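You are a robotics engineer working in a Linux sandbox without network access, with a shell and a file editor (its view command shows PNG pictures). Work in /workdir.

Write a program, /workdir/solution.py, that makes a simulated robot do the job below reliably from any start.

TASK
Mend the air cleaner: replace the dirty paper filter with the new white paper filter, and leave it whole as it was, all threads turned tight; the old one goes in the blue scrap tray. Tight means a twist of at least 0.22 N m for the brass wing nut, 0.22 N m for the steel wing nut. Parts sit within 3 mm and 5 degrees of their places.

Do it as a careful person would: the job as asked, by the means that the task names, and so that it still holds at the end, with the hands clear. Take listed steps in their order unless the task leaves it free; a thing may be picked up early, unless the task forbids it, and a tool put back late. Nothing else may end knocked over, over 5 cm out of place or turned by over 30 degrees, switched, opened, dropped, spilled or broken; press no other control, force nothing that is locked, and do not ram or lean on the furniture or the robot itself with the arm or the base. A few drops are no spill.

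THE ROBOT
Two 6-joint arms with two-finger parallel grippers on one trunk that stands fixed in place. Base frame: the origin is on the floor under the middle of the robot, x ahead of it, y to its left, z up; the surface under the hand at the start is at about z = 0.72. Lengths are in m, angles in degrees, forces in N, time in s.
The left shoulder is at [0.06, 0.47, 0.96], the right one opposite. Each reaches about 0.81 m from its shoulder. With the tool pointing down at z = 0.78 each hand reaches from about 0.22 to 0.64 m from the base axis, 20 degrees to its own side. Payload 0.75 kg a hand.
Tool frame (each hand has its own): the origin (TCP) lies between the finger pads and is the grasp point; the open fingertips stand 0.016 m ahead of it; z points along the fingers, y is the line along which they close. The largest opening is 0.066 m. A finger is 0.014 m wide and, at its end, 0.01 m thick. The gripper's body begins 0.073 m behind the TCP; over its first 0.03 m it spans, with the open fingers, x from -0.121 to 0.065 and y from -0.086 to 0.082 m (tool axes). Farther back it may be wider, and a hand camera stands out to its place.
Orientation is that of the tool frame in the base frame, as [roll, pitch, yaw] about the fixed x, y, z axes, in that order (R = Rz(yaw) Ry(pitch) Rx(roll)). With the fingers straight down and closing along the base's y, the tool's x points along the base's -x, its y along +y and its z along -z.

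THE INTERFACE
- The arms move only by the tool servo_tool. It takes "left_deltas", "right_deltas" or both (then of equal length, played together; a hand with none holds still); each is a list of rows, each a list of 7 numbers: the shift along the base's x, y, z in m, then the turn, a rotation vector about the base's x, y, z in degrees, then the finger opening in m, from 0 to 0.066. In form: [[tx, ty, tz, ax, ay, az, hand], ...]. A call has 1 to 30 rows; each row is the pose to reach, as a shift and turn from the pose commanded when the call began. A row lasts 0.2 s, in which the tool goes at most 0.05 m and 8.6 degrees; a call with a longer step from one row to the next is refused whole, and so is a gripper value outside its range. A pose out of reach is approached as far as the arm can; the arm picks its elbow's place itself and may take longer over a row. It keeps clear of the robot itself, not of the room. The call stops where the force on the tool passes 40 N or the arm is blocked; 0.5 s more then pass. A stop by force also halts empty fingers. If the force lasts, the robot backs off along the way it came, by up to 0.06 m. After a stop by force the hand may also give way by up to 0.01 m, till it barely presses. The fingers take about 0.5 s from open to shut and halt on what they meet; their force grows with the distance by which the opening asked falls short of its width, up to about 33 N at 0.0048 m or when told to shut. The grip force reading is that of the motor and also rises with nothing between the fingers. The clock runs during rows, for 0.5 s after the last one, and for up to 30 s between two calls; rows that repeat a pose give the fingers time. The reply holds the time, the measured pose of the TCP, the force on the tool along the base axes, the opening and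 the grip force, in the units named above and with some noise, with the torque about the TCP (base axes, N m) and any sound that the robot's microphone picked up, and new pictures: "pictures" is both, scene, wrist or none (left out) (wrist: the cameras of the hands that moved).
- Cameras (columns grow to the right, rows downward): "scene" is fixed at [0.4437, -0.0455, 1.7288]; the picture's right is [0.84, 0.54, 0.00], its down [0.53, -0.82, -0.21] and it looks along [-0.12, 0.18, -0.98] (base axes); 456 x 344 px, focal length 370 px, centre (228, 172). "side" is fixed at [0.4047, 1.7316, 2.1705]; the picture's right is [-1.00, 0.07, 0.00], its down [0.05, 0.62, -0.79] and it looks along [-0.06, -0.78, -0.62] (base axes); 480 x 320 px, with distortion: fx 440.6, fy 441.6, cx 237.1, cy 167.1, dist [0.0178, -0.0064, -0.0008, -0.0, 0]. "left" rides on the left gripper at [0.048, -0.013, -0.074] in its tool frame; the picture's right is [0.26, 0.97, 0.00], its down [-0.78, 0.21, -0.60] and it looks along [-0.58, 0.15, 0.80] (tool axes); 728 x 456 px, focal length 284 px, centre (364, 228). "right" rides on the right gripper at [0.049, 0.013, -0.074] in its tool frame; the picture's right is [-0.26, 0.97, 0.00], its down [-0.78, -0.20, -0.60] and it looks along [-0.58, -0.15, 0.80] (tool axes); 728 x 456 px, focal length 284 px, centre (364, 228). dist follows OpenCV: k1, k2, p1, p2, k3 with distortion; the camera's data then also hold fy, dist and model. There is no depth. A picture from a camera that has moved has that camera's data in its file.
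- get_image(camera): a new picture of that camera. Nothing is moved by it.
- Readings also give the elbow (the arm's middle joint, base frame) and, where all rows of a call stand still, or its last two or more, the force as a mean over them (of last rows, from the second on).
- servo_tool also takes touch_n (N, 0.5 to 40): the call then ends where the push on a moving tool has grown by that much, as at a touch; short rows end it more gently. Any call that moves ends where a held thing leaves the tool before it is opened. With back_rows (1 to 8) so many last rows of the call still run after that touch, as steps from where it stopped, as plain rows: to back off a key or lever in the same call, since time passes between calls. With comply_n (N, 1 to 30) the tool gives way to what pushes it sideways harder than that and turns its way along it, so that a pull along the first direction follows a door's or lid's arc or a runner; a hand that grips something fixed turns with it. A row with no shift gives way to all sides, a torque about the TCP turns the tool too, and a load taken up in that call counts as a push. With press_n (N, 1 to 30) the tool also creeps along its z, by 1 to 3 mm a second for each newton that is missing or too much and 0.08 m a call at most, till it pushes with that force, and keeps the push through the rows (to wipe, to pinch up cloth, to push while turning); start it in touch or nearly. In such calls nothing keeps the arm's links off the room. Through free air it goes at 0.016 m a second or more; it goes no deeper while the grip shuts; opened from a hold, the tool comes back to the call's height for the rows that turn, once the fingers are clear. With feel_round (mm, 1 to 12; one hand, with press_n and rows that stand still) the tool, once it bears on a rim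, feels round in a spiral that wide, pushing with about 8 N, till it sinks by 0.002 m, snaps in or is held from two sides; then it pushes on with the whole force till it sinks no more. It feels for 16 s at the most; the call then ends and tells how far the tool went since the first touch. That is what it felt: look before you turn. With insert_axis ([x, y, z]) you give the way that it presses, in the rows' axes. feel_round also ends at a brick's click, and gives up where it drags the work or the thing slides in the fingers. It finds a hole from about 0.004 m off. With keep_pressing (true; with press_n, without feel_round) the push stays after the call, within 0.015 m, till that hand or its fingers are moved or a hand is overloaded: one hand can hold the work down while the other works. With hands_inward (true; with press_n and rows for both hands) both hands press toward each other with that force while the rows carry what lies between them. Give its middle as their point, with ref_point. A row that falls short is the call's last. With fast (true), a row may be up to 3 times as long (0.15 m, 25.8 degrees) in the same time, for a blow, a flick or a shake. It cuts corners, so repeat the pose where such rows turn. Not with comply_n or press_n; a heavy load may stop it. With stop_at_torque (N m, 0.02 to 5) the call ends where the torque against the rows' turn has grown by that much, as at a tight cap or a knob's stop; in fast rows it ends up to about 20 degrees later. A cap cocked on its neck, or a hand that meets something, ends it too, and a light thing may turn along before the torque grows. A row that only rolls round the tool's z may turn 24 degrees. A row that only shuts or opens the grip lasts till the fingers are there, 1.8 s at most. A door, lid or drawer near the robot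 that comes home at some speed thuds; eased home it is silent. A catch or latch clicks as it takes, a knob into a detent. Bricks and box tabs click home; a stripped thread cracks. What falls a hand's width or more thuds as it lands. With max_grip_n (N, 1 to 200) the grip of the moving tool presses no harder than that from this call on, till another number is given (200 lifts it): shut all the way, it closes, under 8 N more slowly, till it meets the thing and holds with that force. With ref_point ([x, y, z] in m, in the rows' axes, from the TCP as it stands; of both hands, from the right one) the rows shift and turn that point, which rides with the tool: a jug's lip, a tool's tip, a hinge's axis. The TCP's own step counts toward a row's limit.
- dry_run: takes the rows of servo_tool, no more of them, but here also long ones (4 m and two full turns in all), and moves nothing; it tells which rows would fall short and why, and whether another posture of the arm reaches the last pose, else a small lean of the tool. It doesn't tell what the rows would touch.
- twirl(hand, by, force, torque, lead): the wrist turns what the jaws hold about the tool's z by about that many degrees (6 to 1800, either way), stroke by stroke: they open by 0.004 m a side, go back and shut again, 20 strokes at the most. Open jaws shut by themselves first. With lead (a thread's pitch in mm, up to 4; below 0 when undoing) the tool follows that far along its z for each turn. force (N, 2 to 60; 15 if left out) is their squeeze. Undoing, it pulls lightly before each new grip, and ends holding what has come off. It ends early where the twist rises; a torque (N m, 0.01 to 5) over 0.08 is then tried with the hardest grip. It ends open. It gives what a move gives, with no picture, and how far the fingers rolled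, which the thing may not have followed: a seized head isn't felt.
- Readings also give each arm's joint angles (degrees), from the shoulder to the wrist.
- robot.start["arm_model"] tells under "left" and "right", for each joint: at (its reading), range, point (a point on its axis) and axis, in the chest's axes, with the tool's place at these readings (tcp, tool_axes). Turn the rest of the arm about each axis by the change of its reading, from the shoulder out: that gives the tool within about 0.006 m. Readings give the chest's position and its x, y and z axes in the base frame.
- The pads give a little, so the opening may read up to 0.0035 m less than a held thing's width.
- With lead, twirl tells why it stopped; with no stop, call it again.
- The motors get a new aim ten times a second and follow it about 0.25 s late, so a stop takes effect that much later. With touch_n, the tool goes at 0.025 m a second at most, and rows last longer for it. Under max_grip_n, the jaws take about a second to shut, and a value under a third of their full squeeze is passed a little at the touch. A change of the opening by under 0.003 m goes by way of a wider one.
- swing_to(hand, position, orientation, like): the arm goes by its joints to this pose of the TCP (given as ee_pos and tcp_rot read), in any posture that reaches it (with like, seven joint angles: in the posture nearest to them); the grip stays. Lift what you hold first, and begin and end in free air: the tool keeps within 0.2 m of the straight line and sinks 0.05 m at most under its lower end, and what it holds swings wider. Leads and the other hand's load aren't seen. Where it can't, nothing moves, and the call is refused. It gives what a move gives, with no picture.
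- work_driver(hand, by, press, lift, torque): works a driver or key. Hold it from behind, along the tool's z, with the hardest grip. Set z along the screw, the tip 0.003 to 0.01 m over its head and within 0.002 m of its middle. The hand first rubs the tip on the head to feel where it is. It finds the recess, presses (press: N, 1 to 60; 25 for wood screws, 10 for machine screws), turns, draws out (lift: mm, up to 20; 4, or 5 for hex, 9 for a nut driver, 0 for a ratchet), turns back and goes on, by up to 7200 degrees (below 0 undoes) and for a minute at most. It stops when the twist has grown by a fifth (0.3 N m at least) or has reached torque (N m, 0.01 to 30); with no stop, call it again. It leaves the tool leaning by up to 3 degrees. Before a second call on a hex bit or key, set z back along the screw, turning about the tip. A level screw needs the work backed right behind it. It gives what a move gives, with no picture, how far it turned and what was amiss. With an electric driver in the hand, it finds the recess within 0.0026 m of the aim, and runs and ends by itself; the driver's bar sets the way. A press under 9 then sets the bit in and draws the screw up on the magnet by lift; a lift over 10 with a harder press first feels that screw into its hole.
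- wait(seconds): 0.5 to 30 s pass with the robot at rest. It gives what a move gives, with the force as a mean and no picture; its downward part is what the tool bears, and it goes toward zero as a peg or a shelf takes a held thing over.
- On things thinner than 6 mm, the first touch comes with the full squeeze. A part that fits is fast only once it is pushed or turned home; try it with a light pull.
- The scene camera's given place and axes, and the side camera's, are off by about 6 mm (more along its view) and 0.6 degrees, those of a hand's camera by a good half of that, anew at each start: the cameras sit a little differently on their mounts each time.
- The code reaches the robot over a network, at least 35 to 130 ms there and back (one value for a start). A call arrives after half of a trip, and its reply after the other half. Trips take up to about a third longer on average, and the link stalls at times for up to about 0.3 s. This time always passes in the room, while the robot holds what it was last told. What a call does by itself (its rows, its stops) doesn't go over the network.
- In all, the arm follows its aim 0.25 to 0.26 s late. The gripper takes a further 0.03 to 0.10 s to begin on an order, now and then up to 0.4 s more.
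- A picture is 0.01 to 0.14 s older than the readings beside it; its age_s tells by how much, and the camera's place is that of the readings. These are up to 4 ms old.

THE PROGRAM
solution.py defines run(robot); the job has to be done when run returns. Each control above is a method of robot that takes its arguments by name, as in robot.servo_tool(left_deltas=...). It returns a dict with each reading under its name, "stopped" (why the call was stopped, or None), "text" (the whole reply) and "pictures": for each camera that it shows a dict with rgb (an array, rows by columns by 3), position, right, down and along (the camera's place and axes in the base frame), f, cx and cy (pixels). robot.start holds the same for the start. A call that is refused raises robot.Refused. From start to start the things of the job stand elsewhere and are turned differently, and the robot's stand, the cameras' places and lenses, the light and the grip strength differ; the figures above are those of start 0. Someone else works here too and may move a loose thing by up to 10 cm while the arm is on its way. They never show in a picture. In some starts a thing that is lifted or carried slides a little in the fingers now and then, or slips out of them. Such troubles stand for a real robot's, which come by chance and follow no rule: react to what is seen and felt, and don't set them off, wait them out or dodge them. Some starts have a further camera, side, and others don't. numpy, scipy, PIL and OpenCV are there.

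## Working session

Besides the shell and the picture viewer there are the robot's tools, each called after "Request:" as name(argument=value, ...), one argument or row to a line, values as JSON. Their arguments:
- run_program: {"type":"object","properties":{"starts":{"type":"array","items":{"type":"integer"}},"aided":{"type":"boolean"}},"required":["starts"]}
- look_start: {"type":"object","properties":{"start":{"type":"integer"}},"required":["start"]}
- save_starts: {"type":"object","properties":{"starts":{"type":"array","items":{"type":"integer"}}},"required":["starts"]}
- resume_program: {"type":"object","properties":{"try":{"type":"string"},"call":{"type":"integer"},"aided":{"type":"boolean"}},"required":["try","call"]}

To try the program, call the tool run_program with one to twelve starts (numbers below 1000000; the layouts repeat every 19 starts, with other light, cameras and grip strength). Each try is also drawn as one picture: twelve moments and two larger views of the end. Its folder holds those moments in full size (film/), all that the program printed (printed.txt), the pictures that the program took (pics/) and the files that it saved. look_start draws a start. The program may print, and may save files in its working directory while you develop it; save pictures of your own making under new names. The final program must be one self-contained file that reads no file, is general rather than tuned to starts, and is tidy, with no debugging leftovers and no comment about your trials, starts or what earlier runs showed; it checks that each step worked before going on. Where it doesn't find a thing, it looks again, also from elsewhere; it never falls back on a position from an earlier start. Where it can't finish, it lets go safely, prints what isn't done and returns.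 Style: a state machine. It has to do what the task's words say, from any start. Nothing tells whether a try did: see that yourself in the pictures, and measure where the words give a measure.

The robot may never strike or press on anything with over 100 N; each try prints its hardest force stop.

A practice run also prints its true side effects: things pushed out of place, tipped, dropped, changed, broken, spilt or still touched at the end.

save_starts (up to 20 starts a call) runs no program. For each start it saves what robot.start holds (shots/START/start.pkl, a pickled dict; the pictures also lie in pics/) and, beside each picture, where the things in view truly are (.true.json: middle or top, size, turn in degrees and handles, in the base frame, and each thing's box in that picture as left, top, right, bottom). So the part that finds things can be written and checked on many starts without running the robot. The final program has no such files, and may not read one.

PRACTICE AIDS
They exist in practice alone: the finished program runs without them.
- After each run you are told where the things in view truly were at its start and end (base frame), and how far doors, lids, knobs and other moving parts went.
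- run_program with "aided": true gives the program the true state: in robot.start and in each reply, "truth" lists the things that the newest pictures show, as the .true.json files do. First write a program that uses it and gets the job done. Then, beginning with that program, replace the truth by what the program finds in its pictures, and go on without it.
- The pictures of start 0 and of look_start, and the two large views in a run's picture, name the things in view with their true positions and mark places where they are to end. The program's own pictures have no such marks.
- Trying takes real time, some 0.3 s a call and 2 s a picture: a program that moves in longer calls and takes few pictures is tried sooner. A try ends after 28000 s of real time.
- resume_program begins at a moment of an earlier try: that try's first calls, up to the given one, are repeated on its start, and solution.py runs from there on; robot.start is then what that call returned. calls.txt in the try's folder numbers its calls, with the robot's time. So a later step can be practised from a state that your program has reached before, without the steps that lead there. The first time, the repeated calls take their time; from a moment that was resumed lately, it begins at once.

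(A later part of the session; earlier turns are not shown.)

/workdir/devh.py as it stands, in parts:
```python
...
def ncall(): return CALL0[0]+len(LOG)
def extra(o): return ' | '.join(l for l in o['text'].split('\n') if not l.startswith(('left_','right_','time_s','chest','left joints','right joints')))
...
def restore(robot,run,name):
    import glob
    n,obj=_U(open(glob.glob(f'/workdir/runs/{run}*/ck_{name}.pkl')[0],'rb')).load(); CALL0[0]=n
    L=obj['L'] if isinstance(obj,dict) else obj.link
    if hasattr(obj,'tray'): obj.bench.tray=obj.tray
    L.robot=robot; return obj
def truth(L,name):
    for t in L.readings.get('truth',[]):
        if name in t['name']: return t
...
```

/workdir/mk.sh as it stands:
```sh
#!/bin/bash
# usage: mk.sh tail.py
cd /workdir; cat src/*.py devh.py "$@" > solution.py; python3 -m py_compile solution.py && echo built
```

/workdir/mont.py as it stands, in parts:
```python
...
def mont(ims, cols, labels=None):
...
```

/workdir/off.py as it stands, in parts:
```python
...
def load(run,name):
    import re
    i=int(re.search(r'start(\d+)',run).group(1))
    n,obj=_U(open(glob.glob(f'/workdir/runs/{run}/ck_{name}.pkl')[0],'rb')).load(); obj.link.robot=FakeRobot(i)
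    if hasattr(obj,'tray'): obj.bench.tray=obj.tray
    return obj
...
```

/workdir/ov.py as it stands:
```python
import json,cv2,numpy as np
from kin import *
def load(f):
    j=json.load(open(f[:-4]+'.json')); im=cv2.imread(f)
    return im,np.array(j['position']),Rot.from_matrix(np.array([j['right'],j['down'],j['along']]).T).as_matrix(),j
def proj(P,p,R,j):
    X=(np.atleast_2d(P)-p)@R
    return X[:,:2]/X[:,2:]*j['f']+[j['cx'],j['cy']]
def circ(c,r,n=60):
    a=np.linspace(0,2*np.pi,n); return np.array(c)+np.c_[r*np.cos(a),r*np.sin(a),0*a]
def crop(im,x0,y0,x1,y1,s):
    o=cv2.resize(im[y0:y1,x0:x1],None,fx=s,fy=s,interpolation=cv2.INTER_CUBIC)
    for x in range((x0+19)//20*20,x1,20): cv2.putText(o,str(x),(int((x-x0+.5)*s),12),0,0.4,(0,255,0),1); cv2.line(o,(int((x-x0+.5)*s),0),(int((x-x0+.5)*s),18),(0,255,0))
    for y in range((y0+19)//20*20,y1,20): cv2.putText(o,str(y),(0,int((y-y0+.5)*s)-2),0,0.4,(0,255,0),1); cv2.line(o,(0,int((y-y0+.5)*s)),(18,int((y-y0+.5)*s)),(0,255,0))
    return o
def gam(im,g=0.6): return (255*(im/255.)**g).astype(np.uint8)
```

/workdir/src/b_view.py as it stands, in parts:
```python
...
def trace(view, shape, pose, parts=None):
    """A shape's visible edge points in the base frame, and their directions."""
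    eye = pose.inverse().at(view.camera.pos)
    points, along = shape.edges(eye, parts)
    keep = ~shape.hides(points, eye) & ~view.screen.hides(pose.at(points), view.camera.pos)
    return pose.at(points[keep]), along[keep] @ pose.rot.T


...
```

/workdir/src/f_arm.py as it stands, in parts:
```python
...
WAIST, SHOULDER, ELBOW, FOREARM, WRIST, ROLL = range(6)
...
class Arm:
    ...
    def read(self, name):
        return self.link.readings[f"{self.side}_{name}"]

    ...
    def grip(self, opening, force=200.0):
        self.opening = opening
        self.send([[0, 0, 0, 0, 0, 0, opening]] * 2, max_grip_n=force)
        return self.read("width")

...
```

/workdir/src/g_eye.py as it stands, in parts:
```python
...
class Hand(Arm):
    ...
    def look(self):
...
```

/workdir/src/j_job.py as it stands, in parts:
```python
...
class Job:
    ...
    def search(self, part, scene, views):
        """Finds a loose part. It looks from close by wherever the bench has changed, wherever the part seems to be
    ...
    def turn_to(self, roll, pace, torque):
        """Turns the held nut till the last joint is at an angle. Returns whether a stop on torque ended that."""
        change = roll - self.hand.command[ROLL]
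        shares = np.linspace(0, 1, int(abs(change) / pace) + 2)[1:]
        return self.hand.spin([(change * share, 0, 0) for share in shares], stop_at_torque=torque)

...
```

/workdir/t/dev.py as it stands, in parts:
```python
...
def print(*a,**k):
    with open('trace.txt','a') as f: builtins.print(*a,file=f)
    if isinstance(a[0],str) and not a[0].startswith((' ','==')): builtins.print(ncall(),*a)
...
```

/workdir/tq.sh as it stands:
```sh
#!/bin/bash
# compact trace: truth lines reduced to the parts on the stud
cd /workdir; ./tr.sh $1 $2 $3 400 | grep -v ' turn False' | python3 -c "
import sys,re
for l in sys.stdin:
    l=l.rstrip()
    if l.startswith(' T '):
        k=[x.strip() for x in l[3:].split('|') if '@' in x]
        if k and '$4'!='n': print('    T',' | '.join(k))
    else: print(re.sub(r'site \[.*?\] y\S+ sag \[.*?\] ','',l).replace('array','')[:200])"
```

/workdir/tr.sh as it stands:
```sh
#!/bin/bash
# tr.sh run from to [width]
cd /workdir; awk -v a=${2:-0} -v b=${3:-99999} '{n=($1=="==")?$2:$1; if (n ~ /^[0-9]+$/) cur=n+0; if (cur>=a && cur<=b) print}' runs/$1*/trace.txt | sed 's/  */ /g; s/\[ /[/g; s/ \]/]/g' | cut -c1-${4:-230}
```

```bash
cd /workdir && ./tq.sh 043_start147 560 660 n; echo ......; ./tr.sh 043_start147 735 845 260
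```

```text
 561 turn True roll 38.3 tw -0.10 w 0.0148 at [0.2 -1.4 147.1] F [9.7, 9.9, 4.3]
 577 creep True idle 0.06 [(40.1, 0.23), (42.5, 0.3), (44.8, 0.3), (47.4, 0.27), (49.7, 0.31), (52.2, 0.25), (54.7, 0.24), (57.5, 0.31), (59.0, 0.42), (60.6, 0.35), (62.6, 0.39), (63.9, 0.42), (64.9, 
 578 grip (0.046,) w 0.0457 f 0.1
 580 grip (0.046,) w 0.0457 f 0.1
== 581 CHECK brass wing nut sim 1086 real 1899
 582 inspect ok new f[0.6 0.7 65.3] brass[-0.1 -0.1 125.9] 0.89 0.99 0.99 n0.87 b0.87
 582 bears brass wing nut True [-0.1 -0.1 -0.1] 0.96 b0.87
== 582 CHOOSE brass wing nut sim 1086 real 1904
 plan right lean 28 take -144 [0.3724 0.0904 0.7218] leave -158 None
== 582 PICK_UP foam sleeve sim 1086 real 1904
 587 bench (([374.9, 86.9, 718.3]), 0) 0.97 T foam [372 95] z0 t0 | base [0.454, -0.051] y-86.0
 589 bench (([375. , 87.2, 718.9]), 0) 0.95 T foam [372 95] z0 t0 | base [0.454, -0.051] y-86.0
 591 bench (([374.8, 87.4, 718.7]), 0) 0.93 T foam [372 95] z0 t0 | base [0.454, -0.051] y-86.0
 591 trim 0 rounds left [0.4 0. 1.]
 594 slide True off [3.8 5.9 9.3] F [-1.2, -2.5, 4.6]
PICK_UP: the fingers do not get down beside the foam sleeve
== 594 RECOVER foam sleeve sim 1107 real 1922
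 596 grip (0.066,) w 0.0657 f 0.0
== 597 SURVEY foam sleeve sim 1110 real 1925
 602 inspect ok new f[0.3 0.7 65.4] brass[0.1 -0. 125.6] 0.96 0.99 0.99 n0.96 b0.92
 607 inspect ok new f[0.6 0.6 65.] brass[0. 0.1 125.6] 0.91 0.92 0.92 n0.9 b0.78
 612 loose right at [508.1 -121.9 720.] None
 614 loose right at [400.5 -135. 720.] None
 618 loose left at [387. 11. 720.] (([372.2, 86.8, 716.]), ([-0., 0., 1.])) 0.94
 618 search foam sleeve (([372.2, 86.8, 716.]), ([-0., 0., 1.]), 0) T foam [372 95] z0 t0 | base [0.454, -0.051] y-86.0
== 618 CHOOSE foam sleeve sim 1152 real 1975
 plan right lean 20 take -144 [0.3722 0.0868 0.72] leave -158 None
== 618 PICK_UP foam sleeve sim 1152 real 1976
 624 bench (([373.8, 89.4, 718.7]), 0) 0.98 T foam [372 95] z0 t0 | base [0.454, -0.051] y-86.0
 626 bench (([374. , 89.6, 719.1]), 0) 0.94 T foam [372 95] z0 t0 | base [0.454, -0.051] y-86.0
 628 bench (([374.1, 89.6, 720.5]), 0) 0.97 T foam [372 95] z0 t0 | base [0.454, -0.051] y-86.0
 629 trim 1 rounds left [1.7 0.4 0.6]
 632 slide True off [-1.3 -4.7 -1.9] F [-3.6, -6.2, 3.5]
 635 trim 3 rounds left [0.5 0.4 0.1]
 636 grip (0, 14) w 0.0561 f 11.7
 639 hold [-15.6 1.3 44.2] ax [20.9 -1.9] w 0.0561 H0.94/1 T foam [371 94] z24 t0 | base [0.454, -0.051] y-86.0
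== 639 PUT_ON foam sleeve sim 1182 real 2004
 641 inspect ok new f[-1.6 -0.1 62.] brass[0.5 0.3 126.4] HELD [109.2 29.7 205.1] tilt [0.9 0.3] hold [-15.6 1.3 44.3] H0.93/1 0.97 0.98 0.98 n1.0 b0.86
 643 inspect ok new f[0.3 0.4 64.] brass[0.1 -0. 126.6] HELD [0. -3.2 210.8] tilt [0.5 -0.3] hold [-15.7 1.3 44.3] H0.91/1 0.79 0.78 0.79 0.96 0.96 n0.92 b0.91
 650 slide True off [1.3 -1.9 -1.] F [2.0, 2.2, 4.3] h 154.0
 651 inspect ok new f[0.3 0.4 64.] brass[0.3 0.5 130.1] HELD [1.1 1.2 154.3] tilt [0.1 0.2] hold [-15.6 1.3 44.3] H0.93/1 0.94 0.96 0.96 n0.92! b0.89
 655 slide True off [1. -1.4 -1.4] F [1.6, 2.2, 4.0] h 132.6
 656 inspect ok new f[0.3 0.4 64.] brass[0.2 0.1 126.4] HELD [1.4 0.8 132.5] tilt [-0.1 0.2] hold [-15.6 1.3 44.3] H0.97/1 0.98 0.97 0.97 n0.95! b0.95
 658 inspect ok new f[0.3 0.4 64.] brass[0.1 0.1 126.] HELD [2.2 0.4 129.1] tilt [-0. 0.1] hold [-15.6 1.2 44.3] H0.96/1 0.96 0.98 0.98 n1.0! b0.9
......
 740 trim 8 rounds left [2.3 0.1 0.3]
 741 dip F [-1.8, -0.5, 2.8] h 87.0 at [0.3 0.6 172.]
 743 slide True off [0.6 0.4 -2.3] F [1.5, 1.1, 4.5] h 75.8
 744 inspect ok site [452.5 -54.2 719.7] y-84.9 sag [-1.8 0.3 0.] new f[-0.3 0.5 66.4] brass[-0.5 -0.4 125.1] foam [1. -0.9 69.9] HELD [-1.5 1.4 74.8] tilt [0.3 -0.4] hold [-33.2 -0.2 100.9] H0.87/1 1.0 1.0 1.0 n0.0! b0.0! f0.0!
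 T steel [543 12] z-5 t122 y32.0 | brass@[0 0] z126 t0 y17.0 | cover@[1 2] z74 t1 | foam@[-1 -1] z70 t0 | dirty [452 -249] z4 t0 | white@[0 0] z66 t0 | base [0.454, -0.051] y-86.0
 746 inspect ok site [452.6 -53.9 719.4] y-84.9 sag [-1.9 0.3 0.] new f[-0.3 0.5 66.4] brass[-0.5 -0.4 125.1] foam [1. -0.9 69.9] HELD [-0.4 1.7 73.7] tilt [0.3 -0.3] hold [-33.2 -0.3 100.9] H0.88/1 1.0 1.0 1.0 n0.0! b0.0! f0.0!
 T steel [543 12] z-5 t122 y32.0 | brass@[0 0] z126 t0 y17.0 | cover@[1 1] z73 t1 | foam@[-1 -1] z70 t0 | dirty [452 -249] z4 t0 | white@[0 0] z66 t0 | base [0.454, -0.051] y-86.0
 750 trim 4 rounds left [0.7 0.3 0.3]
 751 dip F [-8.5, -8.5, 1.8] h 66.4 at [1.3 -1.2 66.4]
 752 slide False off [1.3 -0.4 6.8] F [5.3, 4.7, 12.7] h 65.8
 754 grip (0.066,) w 0.0658 f 0.0
== 755 CHECK cover sim 1326 real 2203
 758 inspect ok site [450.1 -49.7 720.] y-84.7 sag [-2.6 1.1 0.] cover[0.1 -0.4 66.] 0.91 0.94 0.94 c0.91
 T steel [543 12] z-5 t122 y32.0 | brass@[0 0] z126 t0 y17.0 | cover@[0 0] z66 t0 | foam@[-1 -1] z70 t0 | dirty [452 -249] z4 t0 | white@[0 0] z66 t0 | base [0.454, -0.051] y-86.0
 758 bears cover True [0.1 -0.5 0.1] 0.93 c0.91
== 758 CHOOSE cover sim 1333 real 2215
 plan right lean -2 take -74 [0.3208 0.0049 0.7223] leave 47 None
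== 758 PICK_UP steel wing nut sim 1333 real 2216
 761 bench (array([322.8, -0.4, 710.5]), 79) 0.33 0.75 0.37 0.69 0.65 0.35 T steel [543 12] z-5 t122 y32.0 | base [0.454, -0.051] y-86.0
 763 bench (array([323.5, 23.5, 718.3]), -81) 0.56 0.66 0.3 0.28 0.55 0.23 T steel [543 12] z-5 t122 y32.0 | base [0.454, -0.051] y-86.0
PICK_UP: the steel wing nut has been moved
== 763 RECOVER steel wing nut sim 1346 real 2231
 765 grip (0.046,) w 0.0459 f 0.1
== 766 SURVEY steel wing nut sim 1350 real 2235
 771 inspect ok site [447.5 -50.1 720.4] y-84.0 sag [-3.1 0.9 0.] cover[-0.1 -0.3 66.] 0.93 0.95 0.95 c0.93
 T steel [543 12] z-5 t122 y32.0 | brass@[0 0] z126 t0 y17.0 | cover@[0 0] z66 t0 | foam@[-1 -1] z70 t0 | dirty [452 -249] z4 t0 | white@[0 0] z66 t0 | base [0.454, -0.051] y-86.0
 776 inspect ok site [446.4 -57. 718.9] y-88.3 sag [-1.4 2.4 0.] cover[0.3 0. 65.1] 0.85 0.93 0.93 c0.83
 T steel [543 12] z-5 t122 y32.0 | cover@[0 0] z66 t0 | dirty [452 -249] z4 t0 | white@[0 0] z66 t0 | base [0.454, -0.051] y-86.0
 780 loose left at [505. 5. 720.] (array([547.5, -0.1, 708.]), array([-0., -0., 1.])) 0.44 0.53 0.53 0.58 0.52 0.5
 782 loose left at [388.3 8.3 720.] (array([458.1, -26.2, 736.]), array([0., 0., 1.])) 0.41 0.69 0.46 0.41 0.39 0.39
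 786 loose right at [407.3 -136.2 720.] (array([473. , -75.7, 714.1]), array([-0., -0., 1.])) 0.45 0.72 0.65 0.48 0.49 0.48
 788 loose right at [508.1 -121.9 720.] (array([438.9, -79.1, 714.2]), array([0., 0., 1.])) 0.65 0.7 0.48 0.57 0.46 0.26
 792 loose left at [538.4 4.5 720.] (array([545.5, 3.6, 711.8]), array([-0., -0., 1.])) 0.5 0.45 0.58 0.4 0.37 0.42
 796 loose right at [688.2 -314.1 720.] (array([724.9, -401.1, 706.4]), array([-0., -0., 1.])) 0.4 0.57 0.35 0.33 0.46 0.4
 798 loose right at [446.4 -57. 718.9] (array([525.2, -75.3, 726.5]), array([0., -0., 1.])) 0.42 0.5 0.59 0.42 0.43 0.48
 798 search steel wing nut (array([473. , -75.7, 714.1]), array([-0., -0., 1.]), 17) T steel [543 12] z-5 t122 y32.0 | base [0.454, -0.051] y-86.0
== 798 CHOOSE steel wing nut sim 1426 real 2342
CHOOSE: no hand can take the steel wing nut to its next place
 plan right lean -2 take -74 [0.3208 0.0049 0.7223] leave 47 None
== 798 RECOVER steel wing nut sim 1426 real 2348
 800 grip (0.046,) w 0.0459 f 0.0
== 801 SURVEY steel wing nut sim 1437 real 2360
 806 inspect ok site [446.7 -50.7 720.7] y-84.1 sag [-3.2 1.2 0.] cover[-0. -0.3 65.5] 0.93 0.93 0.93 c0.92
 T steel [543 12] z-5 t122 y32.0 | cover@[0 0] z66 t0 | dirty [452 -249] z4 t0 | white@[0 0] z66 t0 | base [0.454, -0.051] y-86.0
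 811 inspect ok site [446. -56.8 719.1] y-88.3 sag [-1.5 2.3 0.] cover[0.5 0.2 64.6] 0.87 0.91 0.91 c0.86
 T steel [543 12] z-5 t122 y32.0 | cover@[0 0] z66 t0 | dirty [452 -249] z4 t0 | white@[0 0] z66 t0 | base [0.454, -0.051] y-86.0
 815 loose left at [391.4 12.5 720.] (array([455.8, -32. , 712.3]), array([0., 0., 1.])) 0.47 0.49 0.37 0.6 0.38 0.5
 819 loose right at [407.3 -136.2 720.] (array([463. , -80. , 713.2]), array([0., 0., 1.])) 0.51 0.77 0.68 0.46 0.52 0.52
 821 loose right at [508.1 -121.9 720.] (array([427.7, -137.5, 709.1]), array([0., -0., 1.])) 0.55 0.57 0.44 0.73 0.62 0.48
 825 loose left at [536.6 2.6 720.] (array([530.7, 16.1, 740.8]), array([0., 0., 1.])) 0.44 0.52 0.45 0.32 0.51 0.56
 829 loose right at [392.7 -219.6 720.] (array([447.4, -264. , 724.7]), array([0., -0., 1.])) 0.55 0.48 0.56 0.75 0.59 0.48
 833 loose left at [544.9 15. 720.] (array([543.1, 4.5, 715.7]), array([-0., -0., 1.])) 0.52 0.5 0.62 0.27 0.5 0.54
 837 loose right at [446. -56.8 719.1] (array([519.6, -77.1, 736.8]), array([0., 0., 1.])) 0.42 0.56 0.56 0.55 0.38 0.39
 837 search steel wing nut (array([463. , -80. , 713.2]), array([0., 0., 1.]), 12) T steel [543 12] z-5 t122 y32.0 | base [0.454, -0.051] y-86.0
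== 837 CHOOSE steel wing nut sim 1521 real 2485
CHOOSE: no hand can take the steel wing nut to its next place
 plan right lean -2 take -74 [0.3208 0.0049 0.7223] leave 47 None
== 837 RECOVER steel wing nut sim 1521 real 2491
 839 grip (0.046,) w 0.0459 f 0.0
== 840 SURVEY steel wing nut sim 1532 real 2500
 845 inspect ok site [446.7 -51. 720.9] y-84.0 sag [-3.1 1.3 0.] cover[-0.2 -0.1 64.9] 0.9 0.97 0.97 c0.93
 T steel [543 12] z-5 t122 y32.0 | cover@[0 0] z66 t0 | dirty [452 -249] z4 t0 | white@[0 0] z66 t0 | base [0.454, -0.051] y-86.0
```

```bash
cd /workdir && cat > t/uns.py <<'E'
exec(open('/workdir/off.py').read())
run,a,b=sys.argv[1],int(sys.argv[2]),int(sys.argv[3]); side=sys.argv[4]
L=pickle.load(open(f'runs/{run}/log.pkl','rb'))
for n in range(a,b):
    name,k,o=L[n-1]
    if name!='servo_tool': print(n,name); continue
    rows=np.array(k[side+'_deltas']); 
    T={t['name']:t for t in o.get('truth',[])}
    print(n,len(rows),(rows[-1,:3]*1000).round(1),rows[-1,3:6].round(0),rows[-1,6],k.get('stop_at_torque',''),'|',(np.array(o[side+'_ee_pos'])*1000).round(1),o[side+'_tcp_rot'],'F',o[side+'_contact_force'],'M',o[side+'_moment'],'w',o[side+'_width'],'J',np.array(o[side+'_joint angles'])[[1,3,5,6]],o['stopped'] or '',extra(o)[:100] if o['stopped'] else '')
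E
python3 t/uns.py 043_start147 23 64 right; python3 t/uns.py 043_start147 76 93 right
```

```text
23 2 [-2.6  3.3  9. ] [ 1. -1.  0.] 0.046  | [453.4 -50.9 909.1] [179.1, 2.8, -88.2] F [16.4, 16.1, 0.8] M [-0.18, 0.22, 0.02] w 0.0459 J [ 50.8  38.2  89.7 -45.9]  
24 2 [-0.1  0.6 -5.9] [ 0. -0. -0.] 0.046  | [454.2 -49.9 907.1] [179.4, 3.1, -88.2] F [13.5, 13.4, 0.2] M [-0.26, 0.17, 0.01] w 0.0459 J [ 50.7  38.8  88.8 -45.9]  
25 2 [-0.  -0.  -0.1] [-0.  0.  0.] 0.046  | [454.3 -49.8 906.9] [179.4, 3.1, -88.2] F [14.4, 15.8, 2.7] M [-0.23, 0.16, 0.0] w 0.0459 J [ 50.7  38.8  88.7 -45.9]  
26 2 [0.  0.  0.3] [ 0. -0. -0.] 0.046  | [454.2 -49.8 907.1] [179.5, 3.1, -88.2] F [1.7, 1.7, -2.3] M [-0.03, -0.02, 0.03] w 0.0459 J [ 50.7  38.9  88.7 -45.9]  
27 2 [ 1.3 -1.2  1.2] [-0. -0. -0.] 0.046  | [454.5 -50.1 906.7] [179.7, 3.0, -88.2] F [16.0, 16.3, 2.8] M [-0.17, 0.25, 0.04] w 0.0459 J [ 50.7  38.9  88.6 -45.9]  
28 2 [0.1 0.1 1.7] [ 0. -0. -0.] 0.046  | [454.4 -50.1 906.9] [179.7, 3.0, -88.2] F [5.3, 6.3, -2.2] M [0.11, 0.04, -0.02] w 0.0459 J [ 50.6  38.9  88.6 -45.9]  
29 2 [0.  0.  0.6] [ 0. -0.  0.] 0.046  | [454.8 -49.9 909.2] [179.7, 3.1, -88.2] F [-4.0, -4.9, -5.6] M [0.25, -0.13, 0.0] w 0.0459 J [ 50.6  38.6  88.8 -45.9]  
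30 2 [0. 0. 0.] [0. 0. 0.] 0.0  | [454.8 -50.  909.4] [179.9, 3.0, -88.2] F [16.5, 15.8, 3.9] M [-0.18, 0.36, 0.03] w 0.0137 J [ 50.5  38.7  88.8 -45.9]  
31 1 [ 0.7 -0.8 -9.8] [-1.  1. -0.] 0.0  | [454.8 -50.1 909.3] [179.9, 3.0, -88.2] F [-10.4, -10.7, -0.4] M [0.21, -0.05, -0.04] w 0.0137 J [ 50.5  38.8  88.8 -45.9]  
32 6 [0. 0. 0.] [-1. -3. 44.] 0.0 0.8 | [454.5 -50.2 909.4] [-178.0, 2.3, -44.4] F [-3.3, -3.5, 0.1] M [0.14, -0.19, -0.09] w 0.0137 J [ 50.3  39.2  88.5 -89.7]  
33 13 [-0.1 -0.1 -0.2] [   3.   14. -179.] 0.0  | [454.3 -50.  910.8] [177.8, -2.4, 135.7] F [12.3, 13.1, 8.0] M [-0.37, 0.33, -0.06] w 0.0136 J [50.1 39.2 88.4 90.3]  
34 23 [0. 0. 0.] [ -3. -14. 179.] 0.0 0.8 | [455.7 -51.1 911.2] [-178.0, 2.3, -44.8] F [7.3, 7.2, 6.4] M [-0.2, 0.23, -0.07] w 0.0136 J [ 50.3  38.8  88.9 -89.4]  
35 13 [ 0.3 -0.3 -0.9] [   3.   14. -179.] 0.0  | [455.3 -50.9 910.3] [177.9, -2.3, 135.6] F [6.9, 6.9, 6.3] M [-0.22, 0.24, -0.01] w 0.0136 J [50.3 39.  88.6 90.3]  
36 9 [0. 0. 0.] [ -3. -14. 179.] 0.0 0.25 | [454.8 -50.3 910.8] [-177.8, 2.5, -44.8] F [-2.6, -1.0, 1.8] M [0.18, -0.18, -0.07] w 0.0138 J [ 50.1  39.4  88.4 -89.4]  
37 13 [-0.1  0.  -0.5] [   3.   14. -179.] 0.0  | [455.2 -50.8 911.8] [177.8, -2.3, 135.6] F [2.6, 1.3, 2.4] M [-0.26, 0.17, 0.0] w 0.0137 J [50.1 39.1 88.6 90.2]  
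38 9 [0. 0. 0.] [ -3. -14. 179.] 0.0 0.25 | [454.8 -50.4 912. ] [-177.7, 2.4, -44.9] F [-7.8, -6.7, 0.4] M [0.12, -0.18, -0.05] w 0.0137 J [ 49.9  39.3  88.4 -89.2]  
39 13 [-0.  -0.  -0.9] [   3.   14. -179.] 0.0  | [454.8 -49.9 910.1] [177.7, -2.4, 135.8] F [12.4, 12.5, 8.9] M [-0.36, 0.26, -0.02] w 0.0138 J [50.1 39.3 88.3 90.1]  
40 9 [0. 0. 0.] [ -3. -14. 179.] 0.0 0.25 | [454.8 -50.2 909.9] [-177.7, 2.4, -45.0] F [1.0, 1.4, 1.8] M [0.01, 0.12, -0.06] w 0.0127 J [ 49.9  39.7  88.  -89.1]  
41 13 [-0.   0.1  0.3] [   3.   14. -179.] 0.0  | [455.  -50.5 908.5] [177.8, -2.3, 135.6] F [-14.0, -14.7, -1.9] M [0.12, -0.26, -0.03] w 0.0127 J [50.  39.8 87.9 90.3]  
42 9 [0. 0. 0.] [ -3. -14. 179.] 0.0 0.25 | [455.1 -50.6 908.9] [-177.8, 2.4, -44.8] F [-15.9, -16.6, -2.0] M [0.31, -0.12, -0.05] w 0.0127 J [ 50.1  39.5  88.2 -89.4]  
43 13 [ 0.1 -0.1  1. ] [   3.   14. -179.] 0.0  | [455.3 -50.8 909.4] [177.9, -2.3, 135.9] F [-16.6, -17.6, -2.3] M [0.16, -0.22, 0.02] w 0.0127 J [50.3 39.1 88.6 90. ]  
44 9 [0. 0. 0.] [ -3. -14. 179.] 0.0 0.25 | [455.  -50.3 909.7] [-177.9, 2.5, -44.7] F [-3.9, -3.7, -0.3] M [0.17, -0.02, -0.07] w 0.0127 J [ 50.3  39.   88.6 -89.4]  
45 13 [0.  0.  0.7] [   3.   14. -179.] 0.0  | [455.3 -50.9 908.6] [178.0, -2.2, 135.7] F [1.0, 0.4, -0.2] M [-0.13, 0.19, -0.02] w 0.0127 J [50.3 39.2 88.4 90.2]  
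46 9 [0. 0. 0.] [ -3. -14. 179.] 0.0 0.25 | [454.6 -50.4 909.1] [-178.0, 2.5, -45.0] F [-16.3, -16.3, -3.6] M [0.3, -0.12, -0.05] w 0.0127 J [ 50.3  39.1  88.5 -89.1]  
47 13 [-0.1 -0.   1.2] [   3.   14. -179.] 0.0  | [455.3 -50.5 910.1] [177.9, -2.3, 135.9] F [9.8, 10.9, 5.2] M [-0.13, 0.19, -0.01] w 0.0127 J [50.3 38.9 88.6 90. ]  
48 9 [0. 0. 0.] [ -3. -14. 179.] 0.0 0.25 | [455.3 -50.8 910.4] [-177.9, 2.3, -45.0] F [-3.5, -3.7, 0.9] M [0.22, 0.04, -0.05] w 0.0127 J [ 50.3  39.   88.6 -89.1]  
49 13 [ 0.1 -0.1  0.7] [   3.   14. -179.] 0.0  | [455.1 -50.6 910.8] [177.9, -2.3, 135.9] F [-2.8, -2.1, 0.9] M [-0.11, 0.15, -0.03] w 0.0127 J [50.3 38.8 88.7 90. ]  
50 9 [0. 0. 0.] [ -3. -14. 179.] 0.0 0.25 | [455.3 -50.8 911.1] [-177.9, 2.4, -44.5] F [-16.8, -18.0, -2.4] M [0.26, -0.21, -0.11] w 0.0127 J [ 50.3  38.7  88.9 -89.6]  
51 13 [ 0.1 -0.1  0.6] [   3.   14. -179.] 0.0  | [455.5 -50.8 906. ] [177.9, -2.3, 135.8] F [12.0, 11.6, 0.7] M [-0.29, 0.22, -0.08] w 0.0127 J [50.4 39.7 87.9 90. ]  
52 9 [0. 0. 0.] [ -3. -14. 179.] 0.0 0.25 | [454.8 -50.2 906.9] [-178.1, 2.5, -45.0] F [-11.1, -9.7, -6.0] M [0.3, -0.14, -0.05] w 0.0127 J [ 50.5  39.2  88.3 -89.2]  
53 13 [-0.1  0.1  1.5] [   3.   14. -179.] 0.0  | [455.4 -50.8 910.6] [178.1, -2.2, 135.6] F [-9.3, -10.0, -1.8] M [0.15, 0.04, -0.04] w 0.0126 J [50.6 38.4 89.2 90.3]  
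54 9 [0. 0. 0.] [ -3. -14. 179.] 0.0 0.25 | [454.9 -49.9 911.4] [-178.3, 2.5, -44.8] F [0.7, 1.2, 0.2] M [0.16, -0.12, -0.06] w 0.0126 J [ 51.   37.4  89.9 -89.3]  
55 13 [-0.   0.2  0.8] [   3.   14. -179.] 0.0  | [454.9 -50.7 905.4] [178.5, -2.3, 135.9] F [6.5, 7.1, -0.6] M [-0.31, 0.18, 0.0] w 0.0126 J [51.  38.5 88.9 90. ]  
56 9 [0. 0. 0.] [ -3. -14. 179.] 0.0 0.25 | [455.1 -50.2 905.9] [-178.5, 2.3, -44.6] F [9.1, 8.9, 0.1] M [0.08, -0.2, 0.01] w 0.0126 J [ 51.2  38.1  89.2 -89.5]  
57 13 [0.  0.  1.5] [   3.   14. -179.] 0.0  | [455.2 -50.1 909.5] [178.3, -2.3, 135.9] F [15.4, 17.1, 5.3] M [-0.31, 0.21, 0.03] w 0.0126 J [51.  37.7 89.6 90. ]  
58 9 [0. 0. 0.] [ -3. -14. 179.] 0.0 0.25 | [455.3 -50.2 911.3] [-178.3, 2.3, -44.9] F [12.4, 12.1, 2.7] M [-0.04, 0.05, -0.02] w 0.0126 J [ 51.   37.4  89.8 -89.2]  
59 13 [ 0.1 -0.   1.2] [   3.   14. -179.] 0.0  | [455.  -50.5 909.1] [178.3, -2.3, 135.9] F [11.5, 13.6, 1.0] M [-0.31, 0.21, -0.01] w 0.0127 J [51.  37.9 89.4 90. ]  
60 9 [0. 0. 0.] [ -3. -14. 179.] 0.0 0.25 | [453.9 -50.1 909.6] [177.9, -2.0, 152.2] F [12.8, 13.1, 8.1] M [-0.32, 0.17, -0.01] w 0.0135 J [51.1 37.6 89.9 73.8] stopped in row 3 (right hand): the torque grew by the amount asked; the commanded pose is now the measured one stopped in row 3 (right hand): the torque grew by the amount asked; the commanded pose is now the me
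61 21 [0. 0. 0.] [ -3. -13. 163.] 0.0 0.8 | [453.8 -50.4 909.5] [177.8, -1.7, 161.1] F [-13.1, -11.8, 0.4] M [0.09, -0.17, -0.37] w 0.0145 J [51.1 37.5 90.1 64.9] stopped in row 4 (right hand): the torque grew by the amount asked; the commanded pose is now the measured one stopped in row 4 (right hand): the torque grew by the amount asked; the commanded pose is now the me
62 1 [-1.2 -0.1 -6.8] [-0.  1.  0.] 0.0  | [453.6 -50.4 909.4] [177.6, -1.7, 161.9] F [-6.4, -6.9, 0.0] M [0.04, -0.21, -0.01] w 0.0132 J [51.  37.9 89.8 64.1]  
63 2 [0. 0. 0.] [0. 0. 0.] 0.046  | [453.  -50.  909.2] [177.7, -2.0, 161.9] F [0.3, 0.2, 2.6] M [-0.12, 0.25, 0.05] w 0.0463 J [51.2 37.4 90.2 64.1]  
76 2 [-0.  -0.  11.7] [ 1. -1.  0.] 0.046  | [453.1 -50.9 913.7] [-178.6, 2.9, -50.5] F [16.6, 17.9, 2.0] M [-0.19, 0.14, -0.01] w 0.0463 J [ 50.3  38.3  89.7 -83.6]  
77 2 [ 0.2  0.2 -5.4] [-0. -0.  0.] 0.046  | [453.3 -51.2 909.3] [-178.4, 2.9, -50.6] F [17.2, 17.7, 1.2] M [-0.24, 0.16, -0.01] w 0.0463 J [ 49.9  39.9  88.3 -83.6]  
78 2 [-0.6  0.8  5.4] [ 1. -0.  0.] 0.046  | [452.6 -50.7 913.7] [-178.2, 3.4, -50.1] F [10.5, 11.1, -0.1] M [-0.17, 0.04, -0.04] w 0.0463 J [ 49.6  39.8  88.5 -84.1]  
79 2 [  0.9   0.9 -24.8] [-1.  1. -0.] 0.046  | [455.1 -49.1 910.8] [-177.8, 3.3, -50.4] F [-10.8, -10.4, -2.0] M [0.09, -0.22, -0.01] w 0.0463 J [ 50.1  39.3  88.1 -83.9]  
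80 2 [-2.4 -1.5 20.9] [ 1. -1.  0.] 0.046  | [453.4 -50.4 911.6] [-178.4, 3.4, -50.4] F [16.6, 16.8, 1.3] M [-0.03, -0.07, -0.02] w 0.0463 J [ 50.1  39.1  88.8 -83.9]  
81 2 [0. 0. 0.] [0. 0. 0.] 0.0  | [453.3 -50.6 912.7] [-178.4, 3.4, -50.4] F [-3.4, -3.7, -0.1] M [0.28, -0.23, -0.02] w 0.0135 J [ 50.   39.   89.1 -83.9]  
82 1 [ 1.1  0.4 -9.5] [-1.  0. -0.] 0.0  | [453.4 -50.  913.2] [-178.3, 3.5, -50.4] F [-9.8, -10.3, -0.4] M [0.22, -0.13, -0.01] w 0.0135 J [ 50.   38.9  89.  -83.9]  
83 1 [0. 0. 0.] [-0. -1.  6.] 0.0 0.8 | [453.7 -50.1 914.6] [-177.9, 3.3, -44.6] F [-6.8, -6.8, -1.7] M [0.1, -0.08, -0.02] w 0.0135 J [ 50.   38.7  89.1 -89.7]  
84 13 [ 0.1  0.2 -1.3] [   1.   16. -179.] 0.0  | [453.8 -49.7 914. ] [177.8, -3.3, 135.8] F [12.1, 13.1, 8.7] M [-0.31, 0.23, 0.03] w 0.0135 J [50.  38.9 88.9 89.9]  
85 23 [0. 0. 0.] [ -1. -16. 179.] 0.0 0.8 | [454.3 -50.8 913.8] [-177.8, 3.4, -44.8] F [-11.1, -12.2, -0.1] M [0.09, -0.16, -0.04] w 0.0134 J [ 49.9  39.2  88.8 -89.6]  
86 13 [ 0.3 -0.1 -0.7] [   1.   16. -179.] 0.0  | [454.2 -50.5 918.6] [177.7, -3.1, 135.4] F [-3.7, -4.2, 2.2] M [-0.14, 0.25, 0.02] w 0.0128 J [49.9 38.2 89.6 90.3]  
87 9 [0. 0. 0.] [ -1. -16. 179.] 0.0 0.25 | [454.1 -50.7 917.7] [177.0, -2.8, 150.2] F [-13.3, -11.4, -6.7] M [0.14, -0.25, -0.19] w 0.0137 J [49.9 38.3 89.6 75.4] stopped in row 3 (right hand): the torque grew by the amount asked; the commanded pose is now the measured one stopped in row 3 (right hand): the torque grew by the amount asked; the commanded pose is now the me
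88 21 [0. 0. 0.] [ -1. -15. 165.] 0.0 0.8 | [454.8 -49.9 925. ] [-177.2, 3.1, -44.1] F [0.4, -0.6, 2.4] M [-0.15, 0.2, 0.02] w 0.0126 J [ 49.6  37.5  90.1 -90.1]  
89 13 [ 0.3  0.2 -1.5] [   1.   16. -179.] 0.0  | [454.2 -49.8 920.1] [177.4, -3.3, 136.1] F [-11.5, -9.6, -3.2] M [0.27, -0.15, -0.07] w 0.0 J [49.7 38.3 89.5 89.7]  
90 2 [0. 0. 0.] [0. 0. 0.] 0.046  | [454.  -49.3 920. ] [177.3, -3.4, 136.1] F [3.4, 5.2, 2.9] M [-0.23, 0.14, -0.01] w 0.046 J [49.7 38.3 89.4 89.6]  
91 2 [-0.4 -0.4 -7.9] [-1.  1.  0.] 0.046  | [454.  -50.3 917. ] [177.8, -3.3, 136.1] F [-7.5, -7.0, 0.3] M [0.03, 0.03, -0.03] w 0.046 J [49.9 38.4 89.5 89.7]  
92 2 [0. 0. 0.] [0. 0. 0.] 0.0  | [454.  -50.3 916.6] [177.9, -3.3, 136.1] F [-13.0, -14.1, 0.5] M [0.16, -0.23, -0.03] w 0.0053 J [50.  38.3 89.5 89.6]  
```

```bash
cd /workdir && cat > t/unsall.py <<'E'
import glob,re,sys
for d in sorted(glob.glob('runs/0[3-9]*_start*')):
    try: T=open(d+'/trace.txt').read().split('\n')
    except: continue
    st=None; rows=[]
    for l in T+['== 0 END']:
        if l.startswith('=='):
            if st and rows:
                z=[r[3] for r in rows]; tr=[(i,r[1],r[2]) for i,r in enumerate(rows) if r[0]]
                print(d[5:],st,len(rows),'z',' '.join(f'{v:.0f}' for v in z),'STOPS',tr if tr else '')
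            st=l.split()[3] if 'UNSCREW' in l else None; rows=[]
        m=re.search(r'turn (True|False) roll (\S+) tw (\S+) w \S+ at \[\s*(\S+)\s+(\S+)\s+(\S+?)\s*\]',l)
        if st and m: rows.append((m[1]=='True',float(m[2]),float(m[3]),float(m[6])))
E
python3 t/unsall.py | grep -E '^0(31|32|39|40|43)' | cut -c1-200
```

```text
031_start38 steel 17 z 187 187 190 190 189 188 189 189 190 190 191 192 192 192 192 192 193 STOPS 
031_start39 steel 18 z 187 188 189 189 189 190 190 190 190 191 191 191 191 191 191 192 192 192 STOPS 
031_start39 brass 16 z 146 147 147 148 148 148 148 149 149 149 149 150 150 150 150 150 STOPS 
031_start40 steel 18 z 187 188 188 189 188 189 189 190 190 191 192 191 191 192 192 193 193 193 STOPS 
031_start42 steel 18 z 187 187 188 188 188 189 190 190 190 191 191 191 191 191 192 192 192 193 STOPS 
031_start43 steel 18 z 188 188 189 189 189 189 189 190 190 190 190 191 191 192 192 192 193 193 STOPS 
031_start43 brass 16 z 146 146 146 147 148 148 148 149 148 149 149 149 150 151 150 152 STOPS 
031_start44 steel 18 z 188 192 192 191 190 190 191 190 189 187 191 187 191 191 192 192 193 193 STOPS 
031_start47 steel 18 z 187 188 188 189 189 189 190 190 190 191 191 191 192 192 192 193 193 193 STOPS 
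031_start53 steel 18 z 189 189 189 190 190 191 192 190 190 190 192 191 192 193 191 193 193 193 STOPS 
031_start53 brass 16 z 146 147 148 149 148 147 148 148 149 149 150 150 150 150 150 150 STOPS 
039_start57 steel 18 z 188 190 190 189 189 189 190 190 189 189 190 191 191 192 193 193 193 192 STOPS 
039_start57 brass 16 z 146 146 147 147 147 147 147 148 148 149 150 148 148 149 152 152 STOPS 
039_start58 steel 18 z 187 187 188 188 189 190 189 190 190 190 191 191 191 192 192 192 192 192 STOPS 
039_start58 brass 16 z 145 145 146 146 147 147 148 148 149 149 150 150 150 151 151 151 STOPS 
039_start63 steel 18 z 189 189 190 188 189 189 191 192 192 191 189 192 189 192 191 192 192 192 STOPS 
039_start63 brass 16 z 145 145 144 146 147 147 148 149 150 150 150 151 149 152 151 152 STOPS 
039_start66 steel 17 z 187 187 188 188 188 189 189 190 190 191 191 191 192 191 192 192 193 STOPS 
039_start66 brass 16 z 145 146 146 147 147 148 148 148 149 150 150 150 150 150 150 150 STOPS 
039_start70 steel 18 z 188 188 188 189 190 190 188 190 191 191 189 190 192 192 193 193 193 194 STOPS 
039_start71 steel 18 z 184 186 186 188 186 193 192 192 191 190 190 192 191 192 194 191 192 194 STOPS 
039_start71 brass 16 z 147 146 145 146 145 146 146 146 148 151 153 151 153 152 152 151 STOPS 
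039_start72 steel 18 z 187 188 189 190 190 189 189 190 190 191 192 191 191 191 192 192 195 192 STOPS 
039_start72 brass 16 z 144 143 144 143 145 145 146 147 148 148 150 151 152 153 152 152 STOPS 
039_start74 steel 18 z 187 188 188 189 188 190 188 188 190 189 191 193 192 195 193 194 194 192 STOPS 
039_start74 brass 16 z 145 147 146 146 146 148 149 150 150 149 150 152 150 148 151 152 STOPS 
040_start79 steel 18 z 186 187 188 188 189 189 190 190 190 191 192 192 192 192 192 192 192 192 STOPS 
040_start79 brass 16 z 146 146 146 147 148 148 148 149 149 149 149 149 150 150 150 150 STOPS 
040_start83 steel 17 z 188 188 188 188 189 189 189 189 190 190 190 191 191 192 192 193 192 STOPS 
040_start83 brass 16 z 144 144 145 144 145 146 147 148 148 149 149 150 151 151 152 152 STOPS 
040_start84 steel 18 z 186 187 188 188 189 190 190 190 191 191 191 192 192 192 192 192 192 192 STOPS 
040_start84 brass 16 z 145 146 146 147 147 148 149 148 149 149 150 150 151 151 151 151 STOPS 
040_start87 steel 17 z 188 188 188 188 189 190 190 190 189 190 191 191 192 192 193 193 193 STOPS 
040_start87 brass 17 z 148 147 148 147 147 148 148 148 149 150 150 150 150 150 151 150 150 STOPS 
040_start89 steel 18 z 184 186 188 190 190 189 190 190 190 191 192 192 192 191 191 193 193 192 STOPS 
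040_start89 brass 16 z 145 147 146 148 149 148 148 148 148 148 150 150 150 150 151 150 STOPS 
040_start90 steel 18 z 187 188 188 188 192 192 189 192 190 190 188 192 193 192 192 193 192 191 STOPS 
040_start90 brass 16 z 144 145 147 148 149 149 150 149 150 149 150 150 151 150 151 149 STOPS 
040_start92 steel 18 z 187 188 189 189 189 189 190 190 191 191 190 191 191 191 192 193 192 192 STOPS 
040_start92 brass 16 z 145 145 147 148 146 147 148 148 149 149 149 149 150 150 151 150 STOPS 
040_start94 steel 17 z 188 189 190 190 191 191 191 190 190 188 191 190 192 192 193 193 194 STOPS 
040_start94 brass 16 z 145 146 147 148 147 148 148 149 149 150 150 150 150 150 151 151 STOPS 
043_start139 steel 17 z 187 190 189 189 189 190 190 190 189 191 193 192 191 191 191 192 192 STOPS 
043_start139 brass 16 z 144 145 146 145 148 148 149 149 150 151 150 151 151 152 152 151 STOPS 
043_start142 steel 18 z 189 189 189 190 189 190 190 190 190 190 191 191 192 192 192 192 192 192 STOPS 
043_start142 brass 16 z 146 146 147 147 147 148 148 148 149 149 150 150 150 150 151 151 STOPS 
043_start146 steel 17 z 187 188 190 190 189 190 190 190 190 191 191 191 192 192 193 193 194 STOPS 
043_start146 brass 16 z 142 144 145 146 146 147 148 149 150 150 150 151 152 152 152 151 STOPS 
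043_start147 steel 16 z 188 190 190 191 189 188 188 188 189 190 186 190 185 190 188 188 STOPS [(14, 73.8, -0.01), (15, 64.9, -0.37)]
043_start147 steel 4 z 193 192 196 204 STOPS [(2, 75.5, -0.18)]
043_start147 brass 16 z 145 145 144 144 144 143 145 148 150 151 151 149 149 155 150 155 STOPS 
043_start150 steel 18 z 188 186 186 188 191 187 188 190 187 190 191 195 197 197 194 195 194 194 STOPS 
043_start150 brass 16 z 146 143 144 147 146 148 149 149 151 147 146 148 151 150 154 153 STOPS 
043_start39 steel 18 z 188 188 188 189 189 190 190 190 190 190 190 191 191 191 192 192 192 192 STOPS 
043_start39 brass 16 z 145 146 146 147 148 148 149 149 150 150 150 150 150 150 150 150 STOPS 
043_start72 steel 18 z 187 188 188 188 189 189 189 188 189 190 190 191 191 191 192 194 193 193 STOPS 
043_start72 brass 16 z 144 146 146 146 147 148 148 149 149 150 149 150 150 151 151 151 STOPS 
043_start87 steel 17 z 189 190 189 190 190 190 190 190 190 190 191 192 192 193 192 192 192 STOPS 
043_start87 brass 16 z 147 148 148 147 148 148 149 149 149 149 150 150 150 151 150 151 STOPS 
```

```bash
cd /workdir && cat > /tmp/tail.py <<'E'
def run(robot):
    job=restore(robot,'043_start147','61_RECOVER'); _JOB[0]=job
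    h=job.hand; L=job.link
    def st(tag):
        h.look(); t=truth(L,'steel'); b=truth(L,'cleaner base'); c=truth(L,'cover')
        print(' ',ncall(),tag,t['centre'],t['yaw'],t['tilt'],t['foot_top_z'],'base',b and (b['centre'],b['yaw'],b['tilt']),'cover',c['centre'],c['yaw'],h.read('ee_pos'),h.read('tcp_rot'),h.read('width'),h.read('moment'))
    st('jam')
    h.grip(0.046); st('open')
    h.grip(0); st('shut')
    for i in range(3):
        r=job.turn_to(h.command[ROLL]-25,8,0.3); st(f'turn {r}')
E
./mk.sh t/dev.py /tmp/tail.py
```

```text
built
```

Request:
resume_program(
  try="043_start147",
  call=61,
  aided=true,
)

```text
start 147: the program ran to its end; ended at 163 s after 11 calls; force stops 0; side effects: ac outer nut is still touched; picture: runs/044_start147/film.png
truly, at the start (base frame, m): white paper filter middle [0.472, 0.217, 0.75], turned -150.0 degrees; air cleaner cover middle [0.455, -0.05, 0.837], turned -90.0 degrees; steel wing nut middle [0.455, -0.05, 0.897], turned -90.0 degrees; scrap top [0.45, -0.25, 0.724], turned -90.0 degrees; air cleaner base middle [0.455, -0.05, 0.81], turned -90.0 degrees; blue scrap tray middle [0.45, -0.25, 0.735], turned -90.0 degrees
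truly, at the end (base frame, m): white paper filter middle [0.472, 0.217, 0.75], turned -150.0 degrees; air cleaner cover middle [0.457, -0.051, 0.837], turned -82.0 degrees; steel wing nut middle [0.456, -0.051, 0.903], turned 48.0 degrees; scrap top [0.45, -0.25, 0.724], turned -90.0 degrees; air cleaner base middle [0.456, -0.051, 0.81], turned -80.0 degrees; blue scrap tray middle [0.45, -0.25, 0.735], turned -90.0 degrees
```

```bash
cd /workdir && cat runs/044_start147/trace.txt; cat runs/044_start147/calls.txt | tail -22 | cut -c1-220; ls runs/044_start147/pics; python3 - <<'E'
import cv2,glob
from mont import mont
from ov import gam
fs=sorted(f for f in glob.glob('runs/044_start147/pics/*right.png'))[-6:]
cv2.imwrite('tmp/a.png',mont([cv2.resize(gam(cv2.imread(f),0.7)[120:300,260:480],None,fx=2.3,fy=2.3,interpolation=cv2.INTER_CUBIC) for f in fs],3,[f[-14:] for f in fs]))
E
```

```text
  62 jam [0.456, -0.051, 0.903] 45.0 0 [0.894, 0.912] base ([0.456, -0.051, 0.81], -83.0, 0) cover [0.457, -0.05, 0.837] -84.0 [0.4538, -0.0504, 0.9095] [177.8, -1.7, 161.1] 0.0145 [0.09, -0.17, -0.37]
 63 grip (0.046,) w 0.0462 f 0.0
  64 open [0.456, -0.051, 0.903] 45.0 0 [0.894, 0.912] base ([0.456, -0.051, 0.81], -83.0, 0) cover [0.457, -0.05, 0.837] -84.0 [0.4557, -0.051, 0.9155] [-179.6, -3.2, 86.2] 0.0462 [-0.22, 0.18, 0.0]
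 65 grip (0,) w 0.0143 f 31.0
  66 shut [0.456, -0.051, 0.903] 45.0 0 [0.894, 0.912] base ([0.456, -0.051, 0.81], -83.0, 0) cover [0.457, -0.05, 0.837] -84.0 [0.4559, -0.0509, 0.9152] [-179.5, -3.2, 84.8] 0.0143 [-0.08, 0.06, -0.48]
 67 turn True roll 140.8 tw -0.29 w 0.0139 at [  1.2  -0.9 193.7] F [12.5, 14.1, 9.4]
  68 turn True [0.456, -0.051, 0.903] 46.0 0 [0.894, 0.912] base ([0.456, -0.051, 0.81], -82.0, 0) cover [0.457, -0.05, 0.837] -83.0 [0.4559, -0.0511, 0.915] [-179.5, -3.3, 85.0] 0.0139 [-0.23, 0.27, -0.29]
 69 turn True roll 140.2 tw -0.20 w 0.0138 at [  1.1  -1.2 193.6] F [12.6, 14.5, 9.5]
  70 turn True [0.456, -0.051, 0.903] 47.0 0 [0.894, 0.912] base ([0.456, -0.051, 0.81], -81.0, 0) cover [0.457, -0.051, 0.837] -83.0 [0.4558, -0.0514, 0.9149] [-179.4, -3.3, 85.5] 0.0138 [-0.28, 0.25, -0.2]
 71 turn True roll 139.1 tw -0.22 w 0.0139 at [  0.8  -1.5 193.8] F [0.5, 2.0, 0.9]
  72 turn True [0.456, -0.051, 0.903] 48.0 0 [0.894, 0.912] base ([0.456, -0.051, 0.81], -80.0, 0) cover [0.457, -0.051, 0.837] -82.0 [0.4555, -0.0517, 0.9151] [-179.3, -3.3, 86.6] 0.0139 [-0.04, 0.1, -0.22]
51 128.6 s servo_tool
52 131.0 s servo_tool
53 135.2 s servo_tool
54 137.6 s servo_tool
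55 141.2 s servo_tool
56 143.8 s servo_tool
57 147.9 s servo_tool
58 150.1 s servo_tool
59 153.8 s servo_tool
60 154.7 s servo_tool
61 156.0 s servo_tool
62 156.1 s get_image
63 157.4 s servo_tool
64 157.5 s get_image
65 158.8 s servo_tool
66 158.9 s get_image
67 160.0 s servo_tool
68 160.1 s get_image
69 161.2 s servo_tool
70 161.3 s get_image
71 162.4 s servo_tool
72 162.5 s get_image
085_right.json
085_right.png
087_right.json
087_right.png
089_right.json
089_right.png
091_right.json
091_right.png
093_right.json
093_right.png
095_right.json
095_right.png
```

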